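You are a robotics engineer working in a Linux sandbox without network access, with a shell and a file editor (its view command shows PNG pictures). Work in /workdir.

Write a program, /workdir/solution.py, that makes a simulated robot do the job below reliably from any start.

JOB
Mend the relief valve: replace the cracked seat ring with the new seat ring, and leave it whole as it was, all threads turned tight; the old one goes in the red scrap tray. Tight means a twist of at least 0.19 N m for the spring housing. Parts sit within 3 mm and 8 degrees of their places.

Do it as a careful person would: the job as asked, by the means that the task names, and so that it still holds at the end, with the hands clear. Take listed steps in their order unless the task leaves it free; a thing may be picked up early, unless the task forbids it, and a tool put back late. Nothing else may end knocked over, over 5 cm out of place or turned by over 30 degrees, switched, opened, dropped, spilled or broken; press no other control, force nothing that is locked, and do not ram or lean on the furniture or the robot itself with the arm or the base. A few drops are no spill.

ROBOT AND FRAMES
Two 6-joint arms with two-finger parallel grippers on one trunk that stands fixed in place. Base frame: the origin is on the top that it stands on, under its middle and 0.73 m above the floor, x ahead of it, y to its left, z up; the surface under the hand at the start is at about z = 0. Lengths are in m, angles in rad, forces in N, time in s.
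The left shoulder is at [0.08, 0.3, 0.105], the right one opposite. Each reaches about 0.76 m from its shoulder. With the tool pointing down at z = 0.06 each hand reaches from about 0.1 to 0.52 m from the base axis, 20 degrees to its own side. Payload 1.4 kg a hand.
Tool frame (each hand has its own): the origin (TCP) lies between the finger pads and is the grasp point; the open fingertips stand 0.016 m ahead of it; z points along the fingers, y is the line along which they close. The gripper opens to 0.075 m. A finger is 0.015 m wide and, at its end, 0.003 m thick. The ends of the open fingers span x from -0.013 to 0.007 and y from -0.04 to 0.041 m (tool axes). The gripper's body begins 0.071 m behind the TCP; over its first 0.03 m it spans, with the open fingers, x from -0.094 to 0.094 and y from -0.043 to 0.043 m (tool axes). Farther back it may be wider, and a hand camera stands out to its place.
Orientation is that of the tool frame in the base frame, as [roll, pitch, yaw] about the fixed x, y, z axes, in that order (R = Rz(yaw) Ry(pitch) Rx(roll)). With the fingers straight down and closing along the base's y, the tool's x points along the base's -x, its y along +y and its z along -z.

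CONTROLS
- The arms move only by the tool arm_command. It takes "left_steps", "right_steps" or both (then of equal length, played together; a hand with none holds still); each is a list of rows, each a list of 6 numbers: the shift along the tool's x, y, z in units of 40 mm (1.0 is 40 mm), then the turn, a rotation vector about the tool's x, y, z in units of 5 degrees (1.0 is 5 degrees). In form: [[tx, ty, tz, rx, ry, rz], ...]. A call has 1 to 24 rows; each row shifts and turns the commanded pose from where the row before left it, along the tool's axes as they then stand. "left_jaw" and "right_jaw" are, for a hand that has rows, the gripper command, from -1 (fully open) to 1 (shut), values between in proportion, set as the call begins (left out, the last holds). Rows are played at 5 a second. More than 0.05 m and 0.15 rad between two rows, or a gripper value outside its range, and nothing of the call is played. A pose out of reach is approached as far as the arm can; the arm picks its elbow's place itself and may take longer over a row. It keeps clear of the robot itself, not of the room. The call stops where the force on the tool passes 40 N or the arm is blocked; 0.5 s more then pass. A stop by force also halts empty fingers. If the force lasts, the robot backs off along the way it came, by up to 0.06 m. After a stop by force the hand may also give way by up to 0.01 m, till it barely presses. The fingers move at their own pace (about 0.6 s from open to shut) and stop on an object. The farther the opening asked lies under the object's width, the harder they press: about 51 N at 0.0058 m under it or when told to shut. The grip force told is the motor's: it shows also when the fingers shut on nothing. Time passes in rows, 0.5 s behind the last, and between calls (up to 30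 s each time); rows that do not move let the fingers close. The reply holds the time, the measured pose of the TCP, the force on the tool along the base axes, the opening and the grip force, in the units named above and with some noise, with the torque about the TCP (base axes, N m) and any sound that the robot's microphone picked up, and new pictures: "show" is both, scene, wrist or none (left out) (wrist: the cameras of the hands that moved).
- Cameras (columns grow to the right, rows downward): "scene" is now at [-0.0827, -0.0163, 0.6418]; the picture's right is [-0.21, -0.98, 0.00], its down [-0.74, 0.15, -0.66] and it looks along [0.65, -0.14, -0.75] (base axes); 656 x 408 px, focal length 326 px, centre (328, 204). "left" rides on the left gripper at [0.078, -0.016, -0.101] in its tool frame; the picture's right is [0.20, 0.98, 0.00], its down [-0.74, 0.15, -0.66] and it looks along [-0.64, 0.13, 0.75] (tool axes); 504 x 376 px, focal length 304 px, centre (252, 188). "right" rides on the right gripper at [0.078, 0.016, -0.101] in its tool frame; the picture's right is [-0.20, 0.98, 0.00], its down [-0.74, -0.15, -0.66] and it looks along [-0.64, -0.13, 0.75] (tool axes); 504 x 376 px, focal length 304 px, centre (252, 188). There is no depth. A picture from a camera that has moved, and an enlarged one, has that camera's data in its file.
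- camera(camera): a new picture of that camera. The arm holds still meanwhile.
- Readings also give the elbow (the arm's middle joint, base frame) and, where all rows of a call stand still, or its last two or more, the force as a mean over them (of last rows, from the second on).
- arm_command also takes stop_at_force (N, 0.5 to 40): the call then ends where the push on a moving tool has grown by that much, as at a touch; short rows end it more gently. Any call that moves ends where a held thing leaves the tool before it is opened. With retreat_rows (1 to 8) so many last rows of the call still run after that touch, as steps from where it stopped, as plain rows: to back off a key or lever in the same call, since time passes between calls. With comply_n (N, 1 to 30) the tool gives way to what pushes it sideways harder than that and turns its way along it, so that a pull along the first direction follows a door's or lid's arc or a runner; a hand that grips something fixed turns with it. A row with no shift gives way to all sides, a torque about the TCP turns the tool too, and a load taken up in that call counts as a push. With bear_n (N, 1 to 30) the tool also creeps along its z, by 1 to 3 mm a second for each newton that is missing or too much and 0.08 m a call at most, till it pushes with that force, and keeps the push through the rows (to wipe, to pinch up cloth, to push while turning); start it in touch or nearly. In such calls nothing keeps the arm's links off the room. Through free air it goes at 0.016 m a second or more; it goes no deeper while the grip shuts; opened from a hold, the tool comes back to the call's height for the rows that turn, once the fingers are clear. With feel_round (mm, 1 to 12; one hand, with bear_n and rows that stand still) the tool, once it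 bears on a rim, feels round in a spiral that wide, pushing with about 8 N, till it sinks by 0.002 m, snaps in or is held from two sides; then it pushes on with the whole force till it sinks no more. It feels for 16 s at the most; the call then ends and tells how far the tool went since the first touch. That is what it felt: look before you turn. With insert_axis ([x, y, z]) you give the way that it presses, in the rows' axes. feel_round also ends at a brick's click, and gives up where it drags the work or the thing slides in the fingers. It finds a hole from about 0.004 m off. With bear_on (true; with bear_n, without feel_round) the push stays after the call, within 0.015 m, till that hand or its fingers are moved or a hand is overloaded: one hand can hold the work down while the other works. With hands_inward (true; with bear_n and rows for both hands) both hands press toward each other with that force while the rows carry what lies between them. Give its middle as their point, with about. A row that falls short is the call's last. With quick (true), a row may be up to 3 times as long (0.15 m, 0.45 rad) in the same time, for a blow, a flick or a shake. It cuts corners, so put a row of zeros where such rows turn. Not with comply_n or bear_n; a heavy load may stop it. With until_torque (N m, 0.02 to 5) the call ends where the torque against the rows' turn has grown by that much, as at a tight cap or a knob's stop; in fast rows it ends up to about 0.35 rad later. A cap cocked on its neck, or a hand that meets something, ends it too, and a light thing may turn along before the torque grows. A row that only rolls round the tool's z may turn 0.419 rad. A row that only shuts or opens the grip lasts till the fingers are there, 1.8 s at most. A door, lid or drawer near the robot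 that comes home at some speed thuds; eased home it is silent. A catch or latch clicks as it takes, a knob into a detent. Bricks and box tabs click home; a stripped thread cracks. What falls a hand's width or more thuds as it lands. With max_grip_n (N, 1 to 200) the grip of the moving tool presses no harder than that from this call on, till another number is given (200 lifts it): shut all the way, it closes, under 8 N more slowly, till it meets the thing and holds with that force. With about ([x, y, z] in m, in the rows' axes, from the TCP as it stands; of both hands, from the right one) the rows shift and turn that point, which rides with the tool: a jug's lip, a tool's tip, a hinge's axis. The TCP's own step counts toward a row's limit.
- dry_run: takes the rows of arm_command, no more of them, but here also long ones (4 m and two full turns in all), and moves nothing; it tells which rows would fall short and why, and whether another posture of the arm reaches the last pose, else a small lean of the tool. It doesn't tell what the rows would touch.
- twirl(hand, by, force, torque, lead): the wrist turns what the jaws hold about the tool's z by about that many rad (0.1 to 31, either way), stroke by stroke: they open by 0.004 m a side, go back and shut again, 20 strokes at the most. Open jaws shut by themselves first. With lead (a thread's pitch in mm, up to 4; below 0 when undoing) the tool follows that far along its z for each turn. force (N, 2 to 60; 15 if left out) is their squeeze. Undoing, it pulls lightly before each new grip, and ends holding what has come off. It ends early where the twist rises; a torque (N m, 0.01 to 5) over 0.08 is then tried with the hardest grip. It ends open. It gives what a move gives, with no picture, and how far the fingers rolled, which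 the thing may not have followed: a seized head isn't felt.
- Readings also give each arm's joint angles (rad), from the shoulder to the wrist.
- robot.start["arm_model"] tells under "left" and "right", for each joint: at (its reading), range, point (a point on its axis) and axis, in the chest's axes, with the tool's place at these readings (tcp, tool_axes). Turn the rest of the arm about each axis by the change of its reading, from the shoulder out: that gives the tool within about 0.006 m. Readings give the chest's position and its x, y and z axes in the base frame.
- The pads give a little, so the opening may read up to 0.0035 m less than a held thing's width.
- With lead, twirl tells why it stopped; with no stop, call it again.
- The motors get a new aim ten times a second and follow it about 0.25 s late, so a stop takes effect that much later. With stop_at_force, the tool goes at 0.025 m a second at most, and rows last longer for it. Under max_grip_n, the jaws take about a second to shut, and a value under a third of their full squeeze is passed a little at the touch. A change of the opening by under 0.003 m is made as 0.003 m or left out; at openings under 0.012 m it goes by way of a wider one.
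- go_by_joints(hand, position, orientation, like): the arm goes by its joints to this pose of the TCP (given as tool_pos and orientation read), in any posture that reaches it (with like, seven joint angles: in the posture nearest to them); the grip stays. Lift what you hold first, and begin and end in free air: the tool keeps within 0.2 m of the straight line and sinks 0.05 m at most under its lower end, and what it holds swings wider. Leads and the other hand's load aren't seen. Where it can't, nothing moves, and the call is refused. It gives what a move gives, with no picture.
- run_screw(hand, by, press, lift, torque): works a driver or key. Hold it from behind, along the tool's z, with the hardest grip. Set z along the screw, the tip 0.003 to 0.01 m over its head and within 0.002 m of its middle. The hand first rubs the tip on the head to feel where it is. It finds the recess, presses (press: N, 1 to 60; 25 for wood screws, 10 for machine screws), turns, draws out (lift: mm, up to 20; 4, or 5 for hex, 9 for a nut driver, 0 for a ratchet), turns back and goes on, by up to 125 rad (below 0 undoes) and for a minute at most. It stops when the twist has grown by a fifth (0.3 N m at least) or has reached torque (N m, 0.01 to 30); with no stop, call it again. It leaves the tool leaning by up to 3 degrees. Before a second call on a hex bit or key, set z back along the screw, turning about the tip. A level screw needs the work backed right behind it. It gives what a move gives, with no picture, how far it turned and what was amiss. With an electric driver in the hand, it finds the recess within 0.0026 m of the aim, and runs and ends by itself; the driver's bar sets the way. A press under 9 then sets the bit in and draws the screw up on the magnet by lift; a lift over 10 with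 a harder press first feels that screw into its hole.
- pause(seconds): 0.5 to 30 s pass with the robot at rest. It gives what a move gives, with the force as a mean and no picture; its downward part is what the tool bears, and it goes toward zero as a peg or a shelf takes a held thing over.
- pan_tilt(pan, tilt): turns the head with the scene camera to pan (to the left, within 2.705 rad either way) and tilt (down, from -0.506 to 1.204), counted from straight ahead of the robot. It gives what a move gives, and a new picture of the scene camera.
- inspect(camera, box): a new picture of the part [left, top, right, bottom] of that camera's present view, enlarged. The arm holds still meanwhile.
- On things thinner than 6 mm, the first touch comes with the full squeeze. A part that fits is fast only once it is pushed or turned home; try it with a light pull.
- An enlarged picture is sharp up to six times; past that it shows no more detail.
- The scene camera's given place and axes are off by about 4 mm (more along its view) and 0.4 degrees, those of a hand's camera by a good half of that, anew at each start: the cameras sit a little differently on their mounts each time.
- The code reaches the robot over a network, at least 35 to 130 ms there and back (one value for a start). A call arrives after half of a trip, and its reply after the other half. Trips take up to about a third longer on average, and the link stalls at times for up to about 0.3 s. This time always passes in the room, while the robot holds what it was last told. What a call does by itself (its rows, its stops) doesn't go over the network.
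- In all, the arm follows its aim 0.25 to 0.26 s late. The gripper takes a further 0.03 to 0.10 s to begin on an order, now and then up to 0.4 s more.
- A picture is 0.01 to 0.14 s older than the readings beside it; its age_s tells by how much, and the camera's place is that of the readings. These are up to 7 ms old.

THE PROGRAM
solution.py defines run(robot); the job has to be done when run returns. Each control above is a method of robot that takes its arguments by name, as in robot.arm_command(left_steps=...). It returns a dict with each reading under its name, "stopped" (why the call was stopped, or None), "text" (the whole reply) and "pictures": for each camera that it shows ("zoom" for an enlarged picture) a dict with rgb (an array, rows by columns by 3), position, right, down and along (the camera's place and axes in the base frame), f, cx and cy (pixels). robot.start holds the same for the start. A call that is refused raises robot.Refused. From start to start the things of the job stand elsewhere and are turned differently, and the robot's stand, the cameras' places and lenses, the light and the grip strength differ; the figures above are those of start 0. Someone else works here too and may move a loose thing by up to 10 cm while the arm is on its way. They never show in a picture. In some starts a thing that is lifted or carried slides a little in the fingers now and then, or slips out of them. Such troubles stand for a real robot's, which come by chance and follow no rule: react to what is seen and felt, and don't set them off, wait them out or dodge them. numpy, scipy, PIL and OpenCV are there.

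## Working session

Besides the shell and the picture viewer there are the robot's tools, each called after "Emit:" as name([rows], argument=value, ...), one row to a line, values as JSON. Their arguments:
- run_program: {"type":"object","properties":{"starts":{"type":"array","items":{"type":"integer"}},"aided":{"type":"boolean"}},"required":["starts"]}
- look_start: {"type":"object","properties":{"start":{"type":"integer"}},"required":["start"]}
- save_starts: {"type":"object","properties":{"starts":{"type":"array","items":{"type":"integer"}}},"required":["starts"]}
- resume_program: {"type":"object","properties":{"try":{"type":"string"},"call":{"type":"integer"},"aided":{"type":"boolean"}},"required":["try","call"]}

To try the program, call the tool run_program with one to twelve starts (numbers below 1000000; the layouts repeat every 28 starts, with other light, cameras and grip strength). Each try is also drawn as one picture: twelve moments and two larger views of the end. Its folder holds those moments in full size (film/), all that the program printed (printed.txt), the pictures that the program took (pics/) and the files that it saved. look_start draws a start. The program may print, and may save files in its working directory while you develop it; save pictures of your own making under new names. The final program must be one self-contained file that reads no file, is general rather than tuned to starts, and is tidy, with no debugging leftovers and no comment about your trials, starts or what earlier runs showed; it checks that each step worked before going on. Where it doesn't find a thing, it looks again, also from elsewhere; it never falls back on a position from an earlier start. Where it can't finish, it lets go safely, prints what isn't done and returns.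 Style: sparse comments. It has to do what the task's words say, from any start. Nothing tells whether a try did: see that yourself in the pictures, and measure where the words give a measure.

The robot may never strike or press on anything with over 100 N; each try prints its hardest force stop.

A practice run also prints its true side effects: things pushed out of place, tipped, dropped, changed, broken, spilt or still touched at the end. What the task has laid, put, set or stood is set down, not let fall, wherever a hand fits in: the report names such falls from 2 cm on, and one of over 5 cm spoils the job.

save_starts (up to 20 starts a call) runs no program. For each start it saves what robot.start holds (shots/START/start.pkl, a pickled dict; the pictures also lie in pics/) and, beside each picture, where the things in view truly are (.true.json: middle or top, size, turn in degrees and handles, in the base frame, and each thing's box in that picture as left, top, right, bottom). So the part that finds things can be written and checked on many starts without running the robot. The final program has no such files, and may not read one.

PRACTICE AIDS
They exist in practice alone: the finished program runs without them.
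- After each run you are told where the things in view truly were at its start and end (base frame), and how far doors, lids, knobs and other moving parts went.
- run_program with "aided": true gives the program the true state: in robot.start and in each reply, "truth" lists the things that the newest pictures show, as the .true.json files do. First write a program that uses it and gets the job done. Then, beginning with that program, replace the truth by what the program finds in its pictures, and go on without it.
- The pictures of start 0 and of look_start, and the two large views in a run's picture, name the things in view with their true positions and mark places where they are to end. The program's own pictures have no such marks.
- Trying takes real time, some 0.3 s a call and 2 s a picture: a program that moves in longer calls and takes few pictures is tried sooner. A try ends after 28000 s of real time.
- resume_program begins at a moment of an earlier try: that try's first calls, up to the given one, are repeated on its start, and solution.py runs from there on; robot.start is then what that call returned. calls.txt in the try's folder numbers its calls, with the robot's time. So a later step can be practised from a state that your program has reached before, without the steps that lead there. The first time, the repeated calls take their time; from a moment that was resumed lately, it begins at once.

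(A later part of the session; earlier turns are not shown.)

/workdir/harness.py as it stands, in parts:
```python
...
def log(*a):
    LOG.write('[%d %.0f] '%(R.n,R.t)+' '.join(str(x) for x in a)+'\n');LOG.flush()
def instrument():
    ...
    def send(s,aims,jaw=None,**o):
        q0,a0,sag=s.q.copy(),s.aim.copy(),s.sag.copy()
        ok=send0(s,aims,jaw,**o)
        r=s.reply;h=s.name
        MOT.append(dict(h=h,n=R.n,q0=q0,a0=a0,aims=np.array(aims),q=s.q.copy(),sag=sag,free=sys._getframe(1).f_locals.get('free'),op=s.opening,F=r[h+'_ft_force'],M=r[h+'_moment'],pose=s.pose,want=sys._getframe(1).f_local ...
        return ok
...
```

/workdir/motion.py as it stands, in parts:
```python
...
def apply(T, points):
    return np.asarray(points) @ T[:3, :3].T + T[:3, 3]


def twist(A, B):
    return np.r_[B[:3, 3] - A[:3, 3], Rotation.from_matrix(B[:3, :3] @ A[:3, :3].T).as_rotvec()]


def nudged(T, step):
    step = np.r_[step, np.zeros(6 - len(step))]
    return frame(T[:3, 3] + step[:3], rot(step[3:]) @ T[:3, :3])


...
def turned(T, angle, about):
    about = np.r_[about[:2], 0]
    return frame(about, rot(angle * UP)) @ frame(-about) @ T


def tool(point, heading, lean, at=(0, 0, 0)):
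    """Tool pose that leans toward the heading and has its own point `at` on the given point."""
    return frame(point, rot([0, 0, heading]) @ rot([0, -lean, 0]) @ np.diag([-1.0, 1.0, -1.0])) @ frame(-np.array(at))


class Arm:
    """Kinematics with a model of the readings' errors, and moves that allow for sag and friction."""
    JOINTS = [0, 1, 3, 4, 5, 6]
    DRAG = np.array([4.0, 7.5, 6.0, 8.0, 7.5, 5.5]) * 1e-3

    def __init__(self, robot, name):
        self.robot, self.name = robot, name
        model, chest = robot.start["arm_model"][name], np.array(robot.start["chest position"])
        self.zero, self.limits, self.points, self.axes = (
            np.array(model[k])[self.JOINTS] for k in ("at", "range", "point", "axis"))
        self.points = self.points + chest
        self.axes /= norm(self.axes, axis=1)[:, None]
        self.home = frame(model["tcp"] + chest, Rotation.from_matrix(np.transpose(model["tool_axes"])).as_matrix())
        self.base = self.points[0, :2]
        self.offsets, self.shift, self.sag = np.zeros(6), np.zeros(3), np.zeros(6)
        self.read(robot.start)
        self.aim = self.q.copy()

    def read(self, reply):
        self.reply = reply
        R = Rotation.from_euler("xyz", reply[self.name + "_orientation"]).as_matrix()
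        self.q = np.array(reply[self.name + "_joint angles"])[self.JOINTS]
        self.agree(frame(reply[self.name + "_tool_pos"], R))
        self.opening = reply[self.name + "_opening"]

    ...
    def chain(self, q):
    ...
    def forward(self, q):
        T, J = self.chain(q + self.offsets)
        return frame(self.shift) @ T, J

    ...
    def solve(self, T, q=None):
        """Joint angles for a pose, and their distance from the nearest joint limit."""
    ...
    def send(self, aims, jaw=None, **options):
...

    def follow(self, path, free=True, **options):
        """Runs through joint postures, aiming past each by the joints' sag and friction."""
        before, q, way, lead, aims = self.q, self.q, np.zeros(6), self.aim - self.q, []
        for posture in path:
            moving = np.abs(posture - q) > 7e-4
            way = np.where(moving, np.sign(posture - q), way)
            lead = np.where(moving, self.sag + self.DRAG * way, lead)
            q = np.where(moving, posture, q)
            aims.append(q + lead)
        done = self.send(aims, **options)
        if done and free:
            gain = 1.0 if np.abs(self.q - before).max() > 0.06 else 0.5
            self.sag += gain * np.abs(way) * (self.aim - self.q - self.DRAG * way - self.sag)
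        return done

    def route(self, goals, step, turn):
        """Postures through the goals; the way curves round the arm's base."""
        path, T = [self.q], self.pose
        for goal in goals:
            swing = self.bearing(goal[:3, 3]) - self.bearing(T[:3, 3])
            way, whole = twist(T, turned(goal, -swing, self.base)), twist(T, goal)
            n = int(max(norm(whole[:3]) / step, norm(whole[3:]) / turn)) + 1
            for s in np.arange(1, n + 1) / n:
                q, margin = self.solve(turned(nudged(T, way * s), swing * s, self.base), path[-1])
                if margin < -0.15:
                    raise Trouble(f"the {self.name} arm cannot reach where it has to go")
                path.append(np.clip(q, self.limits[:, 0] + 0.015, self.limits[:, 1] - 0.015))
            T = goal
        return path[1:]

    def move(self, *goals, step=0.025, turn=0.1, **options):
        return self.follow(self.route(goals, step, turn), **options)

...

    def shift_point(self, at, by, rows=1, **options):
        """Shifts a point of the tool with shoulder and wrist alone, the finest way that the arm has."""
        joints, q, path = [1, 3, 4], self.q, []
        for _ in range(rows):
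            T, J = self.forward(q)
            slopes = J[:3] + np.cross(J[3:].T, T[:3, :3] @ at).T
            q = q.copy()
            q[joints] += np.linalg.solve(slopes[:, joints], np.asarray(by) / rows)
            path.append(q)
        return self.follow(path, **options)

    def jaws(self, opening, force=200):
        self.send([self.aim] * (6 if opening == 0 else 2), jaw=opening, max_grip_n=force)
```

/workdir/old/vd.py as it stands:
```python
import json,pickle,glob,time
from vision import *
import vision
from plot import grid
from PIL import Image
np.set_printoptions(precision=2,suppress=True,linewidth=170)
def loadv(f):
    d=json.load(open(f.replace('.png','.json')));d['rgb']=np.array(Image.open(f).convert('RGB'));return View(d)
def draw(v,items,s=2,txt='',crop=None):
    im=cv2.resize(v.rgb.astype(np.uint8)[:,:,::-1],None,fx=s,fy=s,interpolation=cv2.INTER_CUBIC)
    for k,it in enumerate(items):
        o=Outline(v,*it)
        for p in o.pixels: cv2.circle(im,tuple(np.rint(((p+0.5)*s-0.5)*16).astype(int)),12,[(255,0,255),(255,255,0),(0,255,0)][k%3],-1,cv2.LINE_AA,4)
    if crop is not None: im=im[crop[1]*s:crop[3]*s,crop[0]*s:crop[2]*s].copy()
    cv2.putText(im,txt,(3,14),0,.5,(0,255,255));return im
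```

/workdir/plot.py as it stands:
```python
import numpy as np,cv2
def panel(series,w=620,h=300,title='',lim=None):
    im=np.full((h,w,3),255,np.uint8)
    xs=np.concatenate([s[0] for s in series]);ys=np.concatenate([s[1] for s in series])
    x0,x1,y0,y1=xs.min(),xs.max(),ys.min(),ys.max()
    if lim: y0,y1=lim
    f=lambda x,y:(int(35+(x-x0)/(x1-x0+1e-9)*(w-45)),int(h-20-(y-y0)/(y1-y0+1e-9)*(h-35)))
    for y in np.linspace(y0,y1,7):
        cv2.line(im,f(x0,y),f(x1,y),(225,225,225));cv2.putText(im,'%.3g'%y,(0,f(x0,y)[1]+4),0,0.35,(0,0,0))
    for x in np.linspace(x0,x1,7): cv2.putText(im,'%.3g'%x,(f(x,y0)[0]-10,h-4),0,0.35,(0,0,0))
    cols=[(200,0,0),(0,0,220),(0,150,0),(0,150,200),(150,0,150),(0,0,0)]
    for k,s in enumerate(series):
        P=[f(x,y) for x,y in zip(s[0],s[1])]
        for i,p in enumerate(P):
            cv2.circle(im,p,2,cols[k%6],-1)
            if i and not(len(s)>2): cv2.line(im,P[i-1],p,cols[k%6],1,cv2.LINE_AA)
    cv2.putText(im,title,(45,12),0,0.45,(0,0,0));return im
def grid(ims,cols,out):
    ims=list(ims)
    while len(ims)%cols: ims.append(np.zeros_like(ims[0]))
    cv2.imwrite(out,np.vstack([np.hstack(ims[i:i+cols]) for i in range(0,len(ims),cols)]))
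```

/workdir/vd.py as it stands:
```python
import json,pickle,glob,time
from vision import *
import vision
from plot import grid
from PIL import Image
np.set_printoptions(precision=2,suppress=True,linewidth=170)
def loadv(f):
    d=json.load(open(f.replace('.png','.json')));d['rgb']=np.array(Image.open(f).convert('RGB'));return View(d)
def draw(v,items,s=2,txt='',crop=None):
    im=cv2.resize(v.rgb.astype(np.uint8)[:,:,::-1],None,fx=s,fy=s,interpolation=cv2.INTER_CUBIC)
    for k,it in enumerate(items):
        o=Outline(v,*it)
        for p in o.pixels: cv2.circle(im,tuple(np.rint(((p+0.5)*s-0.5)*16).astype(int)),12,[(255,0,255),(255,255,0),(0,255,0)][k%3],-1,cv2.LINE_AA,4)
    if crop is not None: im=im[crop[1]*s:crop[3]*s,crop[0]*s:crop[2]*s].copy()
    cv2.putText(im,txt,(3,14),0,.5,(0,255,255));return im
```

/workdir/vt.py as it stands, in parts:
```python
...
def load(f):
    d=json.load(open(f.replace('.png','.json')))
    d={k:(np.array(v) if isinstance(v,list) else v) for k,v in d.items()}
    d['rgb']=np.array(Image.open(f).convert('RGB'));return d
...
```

```bash
cd /workdir; cat > tmp/m2.py <<'E'
import sys;sys.path.insert(0,'/workdir')
from vd import *
from plot import *
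np.set_printoptions(precision=1,suppress=True,linewidth=200,formatter={'float':lambda x:'%5.1f'%x})
ims=[]
for d in sorted(glob.glob('runs/020*')):
  L=pickle.load(open(d+'/log.pkl','rb'))
  print(d,'ja-q sd',np.std([l['ja']-l['q'] for l in L],0)*1e3,'creep',np.std([l['q2']-l['q'] for l in L if l['i']%12==0],0)*1e3)
  for h in('left','right'):
    for r in(0.3,0.42,0.52):
        ms=[m for m in L if m['h']==h and m['r']==r and m['i']>0]
        if not ms: continue
        S,D,E=[],[],[]
        for j in range(6):
            A=np.array([(np.sign(m['path'][-1][j]-m['q0'][j]),m['aim'][j]-m['q'][j]) for m in ms if abs(m['q'][j]-m['q0'][j])>0.0015 and len(m['path'])<4])
            X=np.c_[np.ones(len(A)),A[:,0]];c=np.linalg.lstsq(X,A[:,1],rcond=None)[0];S.append(c[0]);D.append(c[1]);E.append((A[:,1]-X@c).std())
        print(' ',h[0],r,'sag',np.array(S)*1e3,'drag',np.array(D)*1e3,'sd',np.array(E)*1e3)
    ms=[m for m in L if m['h']==h and m['i']>0]
    if h=='left':
      for j in range(6):
        f=lambda x:np.arcsinh(x*1e3/3)
        ims.append(panel([(np.array([f(m['q'][j]-m['q0'][j]) for m in ms if m['r']==r]),np.array([(m['aim'][j]-m['q'][j])*1e3 for m in ms if m['r']==r]),0) for r in(0.3,0.42,0.52)],320,260,'%s j%d'%(d[5:],j),(-30,30)))
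grid(ims,6,'tmp/m.png')
E
python tmp/m2.py
```

```text
runs/020_start1 ja-q sd [  0.6   0.6   0.6   0.7   0.7   0.8] creep [  0.5   1.0   3.1   1.7   1.3   1.0]
  l 0.3 sag [  0.2  -0.2   0.3   0.2   1.5   0.3] drag [  4.3  10.6  10.0   9.9   6.4   5.7] sd [  3.0   4.6   6.4   4.5   4.6   3.9]
  l 0.42 sag [ -0.6  -0.2  -0.6   0.0   1.1  -0.0] drag [  4.6  11.8   8.9  10.0   7.7   6.0] sd [  2.7   7.4   7.3   5.6   5.0   2.2]
  l 0.52 sag [ -0.5  -3.6   4.9  -2.7  -0.2   0.7] drag [  5.0  14.4   6.0   8.1   8.6   7.0] sd [  2.6   9.1  12.9   8.0   5.4   3.2]
  r 0.3 sag [ -0.1  -1.1   0.4  -1.1  -0.1  -0.4] drag [  4.8   6.8   9.4  10.0   5.8   6.1] sd [  2.3   3.8   5.2   5.0   4.1   3.3]
  r 0.42 sag [ -0.4   0.3  -1.8  -0.5  -1.2   0.4] drag [  4.3  12.8  10.4  10.1   7.2   6.4] sd [  2.2   5.6   5.4   4.6   3.8   2.9]
runs/020_start3 ja-q sd [  0.8   0.6   0.7   0.7   0.8   0.7] creep [  0.8   3.2   5.2   3.3   0.8   0.6]
  l 0.3 sag [  0.6  -0.7  -1.5   0.1   0.8   1.3] drag [  3.9   9.2   8.2   7.8   7.8   5.8] sd [  2.7   4.4   5.0   4.7   2.8   3.2]
  l 0.42 sag [ -0.6  -0.1  -3.9   2.3   0.2   0.6] drag [  3.1  13.8   9.8   7.9   7.4   6.5] sd [  1.6   5.5   4.0   5.4   4.9   2.9]
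  l 0.52 sag [ -0.8   0.9  -2.4  -1.0   1.0   0.6] drag [  3.6  15.5  10.8  10.3   8.7   6.4] sd [  2.0   8.6  11.0   7.7   3.5   2.7]
  r 0.3 sag [ -0.3  -3.3  -1.0   0.3   0.8  -0.9] drag [  4.2   8.4   8.9   8.1   7.2   5.4] sd [  2.9   4.4   4.8   4.0   4.3   2.9]
  r 0.42 sag [  0.5   0.1  -7.1   2.7  -0.2   0.1] drag [  3.9  14.2   8.4   7.8   7.1   4.6] sd [  1.7   3.8   6.2   4.8   4.4   2.7]
runs/020_start6 ja-q sd [  0.7   0.7   0.6   0.6   0.8   0.8] creep [  0.3   0.8   1.8   3.4   1.0   0.8]
  l 0.3 sag [  1.5  -0.3  -2.5   1.3  -0.7   0.3] drag [  4.4   9.4   7.7   7.9   7.9   4.5] sd [  3.5   4.4   5.3   5.6   3.4   3.9]
  l 0.42 sag [ -1.6  -2.3  -2.0   1.8  -0.6  -3.0] drag [  3.4  13.4   8.7   7.7   6.8   3.9] sd [  3.1   5.8   6.6   6.6   3.6   3.4]
  l 0.52 sag [  0.0  -3.0   2.1  -1.9   0.7  -0.5] drag [  3.6  15.2   9.8  10.9   8.0   4.9] sd [  2.4  10.9  13.0   9.6   2.7   2.9]
  r 0.3 sag [  0.8  -1.2  -1.1  -1.1   1.6   1.2] drag [  4.8   9.4   9.7   8.7   7.1   6.0] sd [  3.0   5.0   4.6   3.7   4.2   4.0]
  r 0.42 sag [  0.2  -1.6   2.0  -2.9   0.2   1.1] drag [  5.0  15.1   7.5   8.1   6.7   6.1] sd [  1.8   3.9   6.0   4.4   4.1   2.1]
```

View /workdir/tmp/m.png

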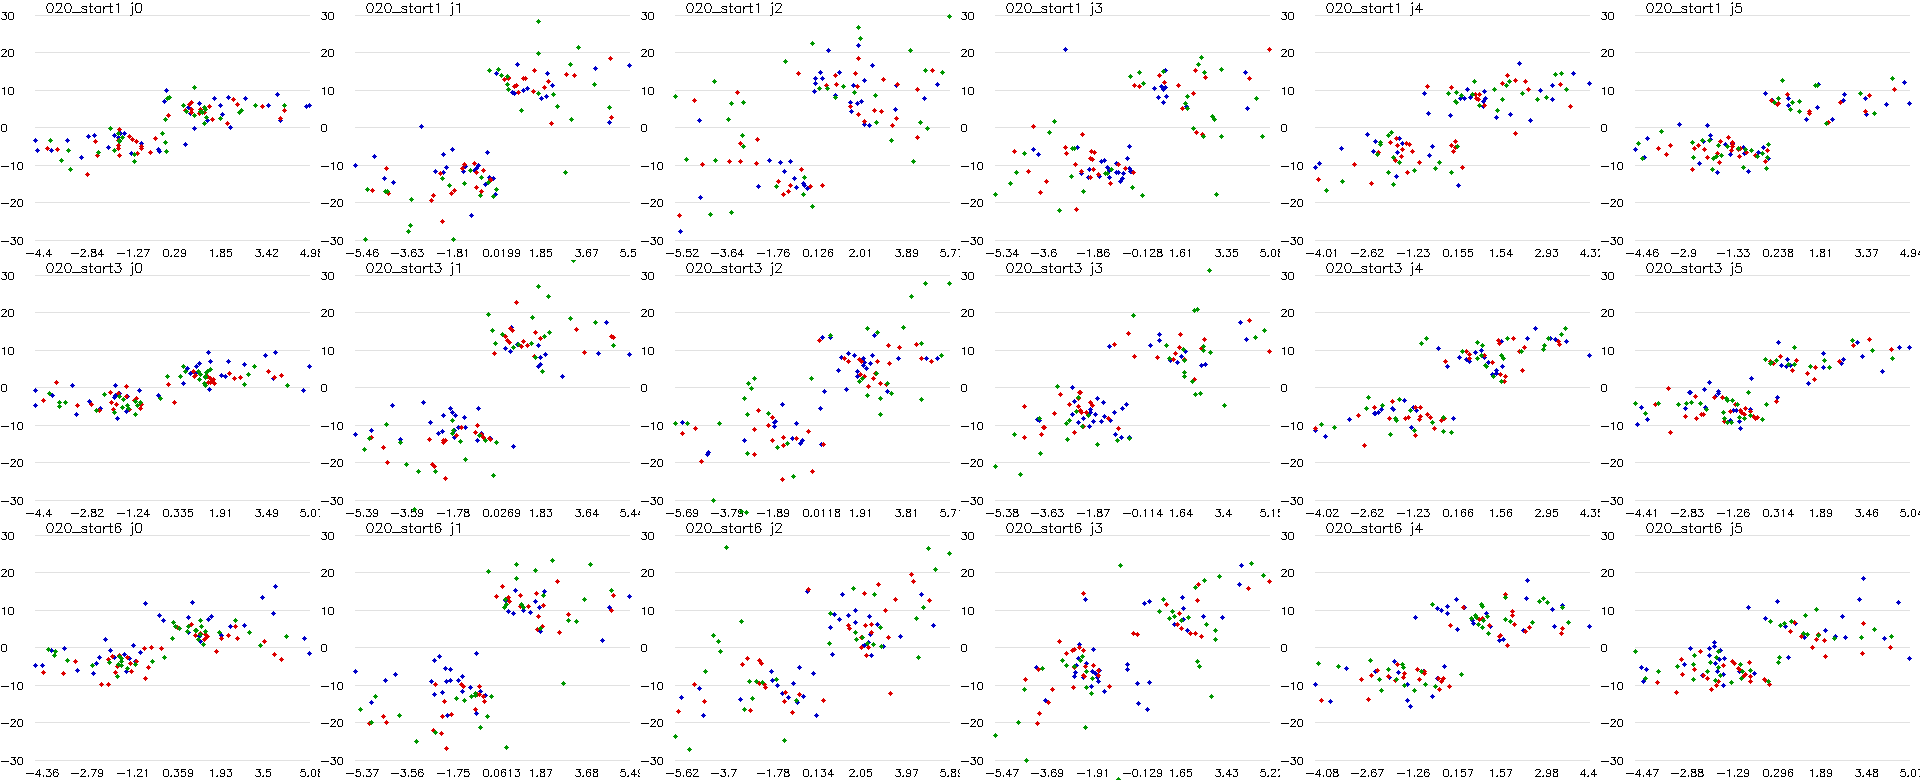

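```bash
cd /workdir; cat > tmp/m3.py <<'E'
import sys;sys.path.insert(0,'/workdir')
from vd import *
np.set_printoptions(precision=2,suppress=True,linewidth=200,formatter={'float':lambda x:'%5.2f'%x})
L=sum([pickle.load(open(d+'/log.pkl','rb')) for d in sorted(glob.glob('runs/020*'))],[])
for r in(0.3,0.42,0.52):
    D=np.array([4.3,{0.3:9,0.42:13,0.52:15}[r],9,9,7.3,5.7])*1e-3
    for k in range(4):
        ms=[m for m in L if m['r']==r and m['i']>0 and m['i']%4==k]
        e=np.array([m['J']@(m['q']-m['path'][-1]) for m in ms])
        w=[np.sign(m['path'][-1]-m['q0']) for m in ms]
        res=np.array([m['J']@(m['aim']-m['q']-D*x) for m,x in zip(ms,w)])
        st=np.array([m['J']@(m['aim']-m['a0']) for m in ms])
        print(r,k,'err',e.std(0)*1e3,'res',res.std(0)*1e3,'corr w step',np.array([np.corrcoef(res[:,i],st[:,i])[0,1] for i in range(6)]))
    ms=[m for m in L if m['r']==r and m['i']>0]
    W=np.array([np.sign(m['path'][-1]-m['q0']) for m in ms]);R_=np.array([m['aim']-m['q'] for m in ms])-D*W
    print(np.corrcoef(R_.T)[1:4]);print('lag',np.array([np.corrcoef(R_[1:,j],R_[:-1,j])[0,1] for j in range(6)]))
    c=np.array([m['J']@(m['q2']-m['q']) for m in ms if m['i']%12==0]);print('creep',c.std(0)*1e3)
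E
python tmp/m3.py
```

```text
0.3 0 err [ 1.14  0.93  1.12  2.65  2.80  4.12] res [ 1.53  1.16  1.13  4.87  6.97  3.65] corr w step [-0.30 -0.41  0.22  0.30  0.16  0.39]
0.3 1 err [ 1.30  0.87  1.29  3.11  4.86  2.90] res [ 1.35  1.11  1.91  5.77  6.28  2.51] corr w step [ 0.25  0.01  0.27  0.33  0.07 -0.32]
0.3 2 err [ 0.83  0.82  1.02  2.96  3.98  3.40] res [ 1.51  1.00  1.88  5.18  7.20  3.91] corr w step [-0.25 -0.07  0.26  0.23  0.47 -0.28]
0.3 3 err [ 0.83  0.95  0.97  2.79  3.65  3.40] res [ 2.03  1.47  1.90  6.05  8.60  4.79] corr w step [-0.04  0.08  0.45 -0.10  0.08 -0.00]
[[ 0.10  1.00 -0.36  0.13 -0.09 -0.00]
 [-0.01 -0.36  1.00 -0.32  0.00 -0.05]
 [-0.13  0.13 -0.32  1.00  0.03 -0.19]]
lag [ 0.21  0.08  0.26 -0.04  0.05  0.14]
creep [ 0.24  0.20  0.34  0.93  1.38  0.80]
0.42 0 err [ 1.12  1.16  1.83  3.23  4.06  3.28] res [ 1.27  1.19  1.27  4.18  5.33  3.91] corr w step [ 0.21 -0.19  0.13  0.36  0.23  0.55]
0.42 1 err [ 1.38  1.04  2.48  3.24  6.19  3.16] res [ 1.25  0.98  2.78  5.65  6.74  3.13] corr w step [-0.01  0.22 -0.05  0.46  0.09 -0.44]
0.42 2 err [ 1.13  1.17  2.23  3.33  5.49  3.63] res [ 1.20  1.05  1.55  2.92  4.86  4.30] corr w step [ 0.12  0.02  0.06 -0.25 -0.35 -0.07]
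0.42 3 err [ 0.79  1.28  1.53  2.38  3.00  2.68] res [ 1.02  1.35  3.39  5.16 11.42  4.96] corr w step [ 0.15 -0.25 -0.02 -0.17 -0.03 -0.18]
[[-0.02  1.00 -0.42  0.37 -0.14 -0.04]
 [ 0.02 -0.42  1.00 -0.67  0.09  0.12]
 [-0.02  0.37 -0.67  1.00 -0.03 -0.05]]
lag [ 0.27  0.13  0.44  0.18  0.14  0.17]
creep [ 0.29  0.10  0.57  0.82  1.07  1.09]
0.52 0 err [ 1.45  1.54  3.92  5.34  8.63  3.47] res [ 1.43  1.19  3.21  5.01  6.61  3.33] corr w step [-0.31 -0.20  0.11  0.51 -0.08  0.32]
0.52 1 err [ 1.07  1.43  4.29  5.94  8.52  2.95] res [ 0.97  1.01  2.69  5.17  6.27  4.36] corr w step [-0.29  0.10  0.34  0.43  0.35  0.01]
0.52 2 err [ 1.24  1.35  3.70  4.80  7.63  4.16] res [ 1.30  1.60  2.63  4.66  6.37  3.20] corr w step [-0.15 -0.02  0.26  0.49  0.23 -0.11]
0.52 3 err [ 1.16  0.84  2.72  3.48  5.37  2.65] res [ 1.10  1.31  7.34  9.65 13.12  5.48] corr w step [-0.44  0.04 -0.01 -0.02  0.24 -0.42]
[[ 0.01  1.00 -0.52  0.53 -0.01  0.18]
 [-0.13 -0.52  1.00 -0.87 -0.01 -0.19]
 [ 0.14  0.53 -0.87  1.00 -0.02  0.15]]
lag [ 0.37  0.08  0.19  0.02  0.23  0.10]
creep [ 0.31  0.19  0.59  0.67  1.74  0.61]
```

```bash
cd /workdir; python - <<'E'
s=open('/workdir/motion.py').read()
i=s.index('    def follow(');j=s.index('    def route(')
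s=s[:i]+'''    def lead(self, q, way):
        """How far the motors' aim has to lie past a posture to move each joint its way, or (0) to rest."""
        lever = self.chain(q)[1][2]
        return self.load * lever / self.STIFFNESS + way * (self.DRAG + np.abs(lever[1]) * self.REACH_DRAG)

    def follow(self, path, **options):
        q, way, aims = self.q, np.zeros(6), []
        for posture in path:
            moving = np.abs(posture - q) > 7e-4
            way, q = np.where(moving, np.sign(posture - q), way), np.where(moving, posture, q)
            aims.append(q + self.lead(q, way))
        return self.send(aims, **options)

'''+s[j:]
i=s.index('    def shift_point(');j=s.index('    def jaws(')
s=s[:i]+'''    def point_slopes(self, at):
        T, J = self.forward(self.q)
        return J[:3] + np.cross(J[3:].T, T[:3, :3] @ at).T

    def inch(self, at, target, within=0.0004):
        """Brings a point of the tool to a target with shoulder and wrist alone; friction holds the other joints."""
        joints, push = [1, 3, 4], np.zeros(6)
        for self.tries in range(14):
            slopes, turn = self.point_slopes(at)[:, joints], np.zeros(6)
            miss = target - apply(self.pose, at)
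            need = np.linalg.solve(slopes, miss)
            turn[joints] = need * (np.abs(need) * norm(slopes, axis=0) > within * np.array([3, 1, 1]))
            if norm(miss[:2]) < within and abs(miss[2]) < 3 * within or not turn.any():
                break
            before, way = self.q, np.sign(turn)
            if not self.send([before + 0.8 * turn + self.lead(before, way) + push * np.abs(way)]):
                break
            push += 0.4 * (0.8 * turn - (self.q - before)) * np.abs(way)

    def sink(self, at, depth, **options):
        """Lowers a point of the tool with the shoulder alone."""
        step = -np.eye(6)[1] * depth / self.point_slopes(at)[2, 1]
        rows = int(abs(depth) / 0.004) + 1
        return self.follow([self.q + step * (i + 1) / rows for i in range(rows)], **options)

'''+s[j:]
s=s.replace('''    DRAG = np.array([4.0, 7.5, 6.0, 8.0, 7.5, 5.5]) * 1e-3
''','''    STIFFNESS = np.array([80.0, 80.0, 80.0, 10.0, 10.0, 10.0])
    DRAG, REACH_DRAG = np.array([4.3, 2.0, 9.5, 9.0, 7.3, 5.7]) * 1e-3, np.eye(6)[1] * 0.027
''').replace("self.offsets, self.shift, self.sag = np.zeros(6), np.zeros(3), np.zeros(6)","self.offsets, self.shift, self.load = np.zeros(6), np.zeros(3), 0.0")
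open('/workdir/motion.py','w').write(s)
s=open('/workdir/harness.py').read()
s=s.replace("s.sag.copy()","s.load").replace("sys._getframe(1).f_locals.get('free')","(None if sys._getframe(1).f_code.co_name=='jaws' else sys._getframe(1).f_code.co_name=='follow')").replace("want=sys._getframe(1).f_locals.get('q')","want=sys._getframe(1).f_locals.get('q',s.q)")
open('/workdir/harness.py','w').write(s)
E
cat > solution.py <<'E'
import sys,pickle
sys.path.insert(0,'/workdir')
from motion import *
def run(robot):
    rng=np.random.default_rng(1);log=[];at=np.array([0,0,0.015])
    a=Arm(robot,'left')
    for r,lean,z in((0.3,0.45,0.13),(0.42,0.45,0.12),(0.54,0.6,0.11)):
        b=0.5
        C=tool([*(a.base+r*np.array([np.cos(b),np.sin(b)])),z],b,lean)
        for i in range(10):
            a.move(nudged(C,rng.normal(size=3)*0.006));a.move(C)
            tg=apply(C,at);e0=apply(a.pose,at)-tg
            a.inch(at,tg);p1=apply(a.pose,at);q1=a.q;s=a.point_slopes(at)[:,1]
            a.sink(at,0.008);p2=apply(a.pose,at)
            log.append(dict(r=r,e0=e0,e1=p1-tg,n=a.tries,d=p2-p1+0.008*s/s[2],dq=a.q-q1,rot=twist(C,a.pose)[3:]))
    pickle.dump(log,open('log.pkl','wb'))
E
```

```text
(no output)
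```

Emit:
run_program(starts=[1,3])

```text
start 1: the program ran to its end; ended at 235 s after 288 calls; force stops 0; side effects: none; picture: runs/021_start1/film.png
truly, at the start (base frame, m): new seat ring middle [0.235, 0.106, 0.006], turned 126.0 degrees; spring housing middle [0.33, 0.18, 0.097], turned -90.0 degrees; scrap top [0.329, -0.14, 0.004], turned -97.0 degrees; ear defenders middle [0.42, -0.31, 0.041], turned -78.0 degrees; small parts board middle [0.34, 0.4, 0.015], turned -90.0 degrees; red scrap tray middle [0.329, -0.14, 0.018], turned -97.0 degrees; relief valve leaflet middle [0.56, 0.105, 0.133], turned -101.0 degrees; hex key set middle [0.54, 0.6, 0.014], turned -80.0 degrees; spring clamp middle [0.369, 0.7, 0.012], turned -20.0 degrees
truly, at the end (base frame, m): new seat ring middle [0.235, 0.106, 0.006], turned 126.0 degrees; spring housing middle [0.33, 0.18, 0.097], turned -90.0 degrees; scrap top [0.329, -0.14, 0.004], turned -97.0 degrees; ear defenders middle [0.42, -0.31, 0.041], turned -78.0 degrees; hex key set middle [0.54, 0.6, 0.014], turned -80.0 degrees; red scrap tray middle [0.329, -0.14, 0.018], turned -97.0 degrees; spring clamp middle [0.369, 0.7, 0.012], turned -20.0 degrees; small parts board middle [0.34, 0.4, 0.015], turned -90.0 degrees; relief valve leaflet middle [0.56, 0.105, 0.133], turned -101.0 degrees

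start 3: the program ran to its end; ended at 222 s after 255 calls; force stops 0; side effects: none; picture: runs/021_start3/film.png
truly, at the start (base frame, m): new seat ring middle [0.262, 0.027, 0.006], turned 68.0 degrees; spring housing middle [0.33, 0.18, 0.097], turned -90.0 degrees; scrap top [0.372, -0.132, 0.004], turned -67.0 degrees; ear defenders middle [0.42, -0.31, 0.041], turned -78.0 degrees; small parts board middle [0.34, 0.4, 0.015], turned -90.0 degrees; red scrap tray middle [0.372, -0.132, 0.018], turned -67.0 degrees; relief valve leaflet middle [0.604, 0.085, 0.133], turned -85.0 degrees; hex key set middle [0.54, 0.6, 0.014], turned -80.0 degrees; spring clamp middle [0.369, 0.7, 0.012], turned -20.0 degrees
truly, at the end (base frame, m): new seat ring middle [0.262, 0.027, 0.006], turned 68.0 degrees; spring housing middle [0.33, 0.18, 0.097], turned -90.0 degrees; scrap top [0.372, -0.132, 0.004], turned -67.0 degrees; ear defenders middle [0.42, -0.31, 0.041], turned -78.0 degrees; hex key set middle [0.54, 0.6, 0.014], turned -80.0 degrees; red scrap tray middle [0.372, -0.132, 0.018], turned -67.0 degrees; spring clamp middle [0.369, 0.7, 0.012], turned -20.0 degrees; small parts board middle [0.34, 0.4, 0.015], turned -90.0 degrees; air silencer middle [0.35, 0.905, 0.044], turned -90.0 degrees; relief valve leaflet middle [0.604, 0.085, 0.133], turned -85.0 degrees
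```

```bash
cd /workdir; cat > tmp/m4.py <<'E'
import sys;sys.path.insert(0,'/workdir')
from vd import *
np.set_printoptions(precision=2,suppress=True,linewidth=200,formatter={'float':lambda x:'%5.2f'%x})
L=sum([pickle.load(open(d+'/log.pkl','rb')) for d in sorted(glob.glob('runs/'+sys.argv[1]+'*'))],[])
rms=lambda k,ms:np.sqrt(np.mean([m[k]**2 for m in ms],0))*1e3
for r in(0.3,0.42,0.54):
    ms=[m for m in L if m['r']==r]
    print(r,[m['n'] for m in ms]);print('  e0',rms('e0',ms),'e1',rms('e1',ms),'sink',rms('d',ms),np.mean([m['d'] for m in ms],0)*1e3,'dq',rms('dq',ms),'rot',rms('rot',ms))
E
python tmp/m4.py 021
```

```text
0.3 [3, 7, 2, 6, 7, 7, 4, 6, 0, 8, 4, 4, 0, 5, 3, 1, 3, 2, 1, 4]
  e0 [ 0.93  0.84  1.15] e1 [ 0.30  0.17  0.71] sink [ 0.24  0.48  1.25] [-0.11 -0.36 -0.17] dq [ 1.62 27.56  1.67  1.21  1.76  1.23] rot [12.03 25.30  2.81]
0.42 [4, 8, 11, 6, 6, 8, 6, 9, 5, 3, 8, 12, 7, 1, 6, 3, 8, 1, 4, 4]
  e0 [ 1.45  1.10  1.81] e1 [ 0.16  0.27  0.68] sink [ 0.54  0.45  1.19] [-0.39 -0.13  0.34] dq [ 1.40 17.72  2.18  1.48  1.62  1.01] rot [ 7.39 20.10  4.50]
0.54 [4, 7, 13, 5, 4, 10, 4, 6, 13, 13, 12, 13, 12, 2, 4, 5, 11, 4, 13, 6]
  e0 [ 1.12  1.51  3.74] e1 [ 0.27  0.41  1.01] sink [ 0.87  0.50  2.20] [-0.48  0.25 -0.74] dq [ 1.25 14.74  7.51  5.49  1.19  0.75] rot [12.54 11.16  5.10]
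```

```bash
cd /workdir; cat > solution.py <<'E'
import sys,pickle
sys.path.insert(0,'/workdir')
from motion import *
np.set_printoptions(precision=1,suppress=True,linewidth=200,formatter={'float':lambda x:'%5.1f'%x})
def run(robot):
    rng=np.random.default_rng(1);log=[];at=np.array([0,0,0.015])
    a=Arm(robot,'left');s0=a.send;f=open('log.txt','w')
    def send(aims,**o):
        q=a.q;r=s0(aims,**o);print('lead0',(aims[-1]-q)*1e3,'dq',(a.q-q)*1e3,'miss',(apply(C,at)-apply(a.pose,at))*1e3,file=f,flush=True);return r
    a.send=send
    for r,lean,z in((0.3,0.45,0.13),(0.54,0.6,0.11)):
        b=0.0
        C=tool([*(a.base+r*np.array([np.cos(b),np.sin(b)])),z],b,lean)
        if r>0.5: C=turned(C,0.5,a.base)
        for i in range(3):
            print('--',file=f)
            a.move(nudged(C,rng.normal(size=3)*0.006));a.move(C)
            a.inch(at,apply(C,at))
E
```

```text
(no output)
```

Emit:
run_program(starts=[2])

```text
start 2: the program ran to its end; ended at 39 s after 46 calls; force stops 0; side effects: none; picture: runs/022_start2/film.png
truly, at the start (base frame, m): new seat ring middle [0.237, -0.038, 0.006], turned -57.0 degrees; spring housing middle [0.33, -0.02, 0.097], turned -90.0 degrees; scrap top [0.356, -0.222, 0.004], turned -104.0 degrees; red scrap tray middle [0.356, -0.222, 0.018], turned -104.0 degrees; small parts board middle [0.34, 0.2, 0.015], turned -90.0 degrees; hex key set middle [0.54, 0.4, 0.014], turned -80.0 degrees; spring clamp middle [0.369, 0.5, 0.012], turned -20.0 degrees; ear defenders middle [0.42, -0.51, 0.041], turned -78.0 degrees; relief valve leaflet middle [0.592, -0.131, 0.133], turned -91.0 degrees; air silencer middle [0.35, 0.705, 0.044], turned -90.0 degrees; wheel valve middle [0.261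, 0.713, 0.045], turned -98.0 degrees
truly, at the end (base frame, m): new seat ring middle [0.237, -0.038, 0.006], turned -57.0 degrees; spring housing middle [0.33, -0.02, 0.097], turned -90.0 degrees; scrap top [0.356, -0.222, 0.004], turned -104.0 degrees; red scrap tray middle [0.356, -0.222, 0.018], turned -104.0 degrees; hex key set middle [0.54, 0.4, 0.014], turned -80.0 degrees; spring clamp middle [0.369, 0.5, 0.012], turned -20.0 degrees; ear defenders middle [0.42, -0.51, 0.041], turned -78.0 degrees; air silencer middle [0.35, 0.705, 0.044], turned -90.0 degrees; relief valve leaflet middle [0.592, -0.131, 0.133], turned -91.0 degrees; manifold gauge middle [0.35, 0.79, 0.058], turned -78.0 degrees; wheel valve middle [0.261, 0.713, 0.045], turned -98.0 degrees; check valve middle [0.28, 0.795, 0.047], turned -90.0 degrees; fittings board middle [0.25, 0.75, 0.017], turned -90.0 degrees; small parts board middle [0.34, 0.2, 0.015], turned -90.0 degrees; blue ball cock middle [0.148, 0.715, 0.048], turned -125.0 degrees
```

```bash
cd /workdir; cat runs/022*/log.txt
```

```text
--
lead0 [-31.5 -581.5 628.2 -515.6  -6.6 -34.6] dq [-25.9 -573.2 619.8 -504.5  -3.2 -26.3] miss [ -1.3  -3.7  -1.9]
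lead0 [ 21.2 -16.4  23.2 -17.9  19.2  19.6] dq [ 17.6  -5.8  12.7  -6.0  14.4  15.9] miss [  0.5  -0.2   0.2]
lead0 [  0.0   0.0   0.0 -10.5   0.0   0.0] dq [ -2.5   0.9  -0.1  -0.7  -2.8  -2.2] miss [  0.3  -0.5   0.4]
lead0 [  0.0   0.0   0.0   0.0  -9.5   0.0] dq [ -0.1  -0.4  -0.0   0.4  -2.6   1.8] miss [  0.4   0.0   0.3]
--
lead0 [-23.4 -40.6  24.8  21.9 -13.5 -26.2] dq [-16.6 -27.4  12.1  19.2  -4.3 -17.9] miss [  8.5  -4.9  -2.2]
lead0 [ 22.7  35.4 -20.5 -30.8  14.5  21.9] dq [ 15.8  28.7 -11.0 -18.1   8.7  18.9] miss [  0.9  -0.9   1.1]
lead0 [  0.0   0.0   0.0 -11.9 -11.5   0.0] dq [ -1.6  -1.1   0.7  -1.1  -6.2  -1.3] miss [  0.8  -0.4   0.9]
lead0 [  0.0   0.0   0.0 -12.4   0.0   0.0] dq [ -2.9   0.3  -0.2  -0.1   0.3  -1.0] miss [  0.7  -1.4   0.9]
lead0 [  0.0   0.0   0.0 -13.1 -12.6   0.0] dq [  3.2  -0.0   0.0  -0.0  -0.3   1.2] miss [  0.7  -0.3   0.9]
lead0 [  0.0   0.0   0.0 -14.1   0.0   0.0] dq [  0.6   0.6  -0.0  -8.8   1.4  -1.1] miss [ -1.5  -0.4   0.5]
lead0 [  0.0   0.0   0.0  13.5   0.0   0.0] dq [ -3.6  -0.9  -0.0   7.0  -1.9   0.0] miss [  0.3  -1.2   0.7]
lead0 [  0.0   0.0   0.0   0.0 -14.0   0.0] dq [  0.3   0.2   0.1  -0.6  -1.4  -0.5] miss [  0.2  -0.8   0.8]
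lead0 [  0.0   0.0   0.0   0.0 -14.0   0.0] dq [  0.7   0.9  -0.0  -0.5   0.5   0.8] miss [  0.0  -0.7   1.0]
lead0 [  0.0   0.0   0.0   0.0 -14.9   0.0] dq [  1.9  -0.3   0.2   0.1   0.6   0.7] miss [  0.1  -0.2   1.0]
--
lead0 [-13.5 -24.2  10.4  19.8   0.0 -19.1] dq [ -8.7 -11.6  -0.3  17.0   1.0 -14.6] miss [  4.4  -3.6  -1.3]
lead0 [ 17.1  18.7   0.0 -25.8  11.8  18.8] dq [  9.4  15.2   0.8 -12.2   3.8  14.3] miss [  1.4  -0.8   2.5]
lead0 [  0.0 -15.3   0.0 -13.6 -11.0   0.0] dq [ -0.3  -2.2  -0.6  -2.1  -3.9   0.5] miss [  0.7  -0.2   1.5]
lead0 [  0.0 -14.6   0.0 -12.5   0.0   0.0] dq [ -0.8  -0.8  -0.1  -3.1   1.7  -0.7] miss [ -0.1  -0.8   1.0]
lead0 [  0.0   0.0   0.0   0.0 -10.7   0.0] dq [ -0.9   0.6   0.1   1.4  -2.8   0.9] miss [  0.3  -0.5   1.3]
lead0 [  0.0 -15.5   0.0   0.0  -9.9   0.0] dq [ -1.5  -5.0  -0.3   0.2  -2.2  -0.4] miss [  0.3  -0.6  -0.2]
lead0 [  0.0   0.0   0.0   0.0 -10.3   0.0] dq [  0.5  -0.2  -0.7   0.7   0.5   0.4] miss [  0.3  -0.5  -0.5]
lead0 [  0.0   0.0   0.0   0.0 -11.2   0.0] dq [  1.5  -0.3   1.1  -0.5  -0.1  -0.4] miss [  0.5  -0.1  -0.2]
lead0 [  0.0   0.0   0.0 -11.3   0.0   0.0] dq [ -0.2   0.3  -0.7  -3.8   2.0  -0.1] miss [ -0.6  -0.5  -0.6]
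lead0 [  0.0   0.0   0.0  11.2 -11.9   0.0] dq [  0.1   0.1   0.2   5.7  -4.0   0.1] miss [  0.9   0.3  -0.1]
lead0 [  0.0   0.0   0.0 -13.0   0.0   0.0] dq [ -0.7  -0.7  -0.2  -2.0   1.5  -0.5] miss [  0.3  -0.2  -0.5]
--
lead0 [-497.0 868.3 -986.7 -15.0  16.3   6.5] dq [-494.0 856.1 -976.8 -23.5  14.6   3.2] miss [ -0.8  -1.5  -1.0]
lead0 [  0.0 -30.9  40.6 -30.0 -13.8  -9.7] dq [  1.0  -5.1  27.1 -21.7  -9.1  -5.2] miss [ -1.3   0.5   3.6]
lead0 [  0.0 -22.3   0.0  12.5  11.9   0.0] dq [ -0.4  -3.8   4.3   6.1   1.9   0.7] miss [  1.0   1.1   3.8]
lead0 [  0.0 -21.9   0.0 -14.5  10.7   0.0] dq [  0.2   0.0  -2.5  -4.5   4.3   0.9] miss [ -0.1  -0.2   2.5]
lead0 [  0.0 -22.9   0.0   0.0   0.0   0.0] dq [  0.9  -1.7   0.2   1.8  -2.1  -0.8] miss [ -0.1   0.8   1.8]
lead0 [  0.0 -22.5   0.0   0.0  10.8   0.0] dq [ -0.2  -0.9  -0.4   0.7   4.8  -0.1] miss [  0.4  -0.1   1.3]
--
lead0 [ -8.6 -43.5  63.8 -40.0 -15.2  -7.3] dq [ -4.0 -20.3  46.5 -23.9 -10.7  -3.3] miss [  4.2   1.5   4.7]
lead0 [  6.6  33.0 -53.6  29.6  11.6   9.5] dq [  3.9  18.5 -42.5  25.6   8.9   5.7] miss [  1.3   0.8   2.0]
lead0 [  0.0 -17.9   0.0 -14.1   0.0   0.0] dq [  0.3  -0.9  -1.3  -7.8  -0.8  -1.2] miss [ -0.7   0.0   0.2]
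lead0 [  0.0   0.0   0.0  12.1   0.0   0.0] dq [ -2.1  -0.5   1.3   7.3  -1.9  -0.1] miss [  1.4   0.3   1.1]
lead0 [  0.0   0.0   0.0 -14.8  -9.2   0.0] dq [ -1.6   0.9  -1.6 -13.0  -2.0  -0.0] miss [ -1.3  -1.8  -0.4]
lead0 [  0.0   0.0   0.0  18.1 -11.5   0.0] dq [  0.7  -0.5   0.4  10.9  -4.7   0.8] miss [  0.4   0.6   0.6]
lead0 [  0.0   0.0   0.0 -10.5   0.0   0.0] dq [ -1.3   1.1  -0.6  -1.0   1.2  -1.2] miss [  0.6  -0.5   0.9]
lead0 [  0.0   0.0   0.0   0.0 -10.1   0.0] dq [  0.4  -0.3   0.8   1.7  -2.8   0.3] miss [  0.7   0.5   1.1]
lead0 [  0.0   0.0   0.0 -11.6   0.0   0.0] dq [  0.4  -0.3  -0.5  -4.0   0.6   0.2] miss [ -0.3   0.1   0.4]
--
lead0 [  9.0  32.1 -30.9  14.5  14.8   7.5] dq [  3.8  16.5 -17.8   6.2   9.0   3.4] miss [ -2.5  -0.4   3.5]
lead0 [ -6.6 -33.5  27.3 -14.3 -10.5  -9.8] dq [ -4.1 -10.2  23.3 -11.8  -3.8  -7.6] miss [  0.2  -1.1   5.1]
lead0 [  0.0 -24.1   0.0  10.5 -11.9   0.0] dq [ -0.4  -3.1  -0.4   5.5  -4.5   1.3] miss [  1.0   0.1   3.9]
lead0 [  0.0 -23.4   0.0 -13.3   0.0   0.0] dq [  2.5  -2.6   0.1  -4.8   3.3   0.4] miss [ -0.4   0.2   2.1]
lead0 [  0.0 -22.6   0.0   0.0   9.0   0.0] dq [  0.1  -0.3  -0.1   1.5   9.2   0.1] miss [  0.6  -1.0   2.1]
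lead0 [  0.0 -23.6   0.0   0.0 -15.5   0.0] dq [ -1.3  -4.0   0.8  -1.1 -11.9  -2.5] miss [ -0.1   0.1   0.2]
```

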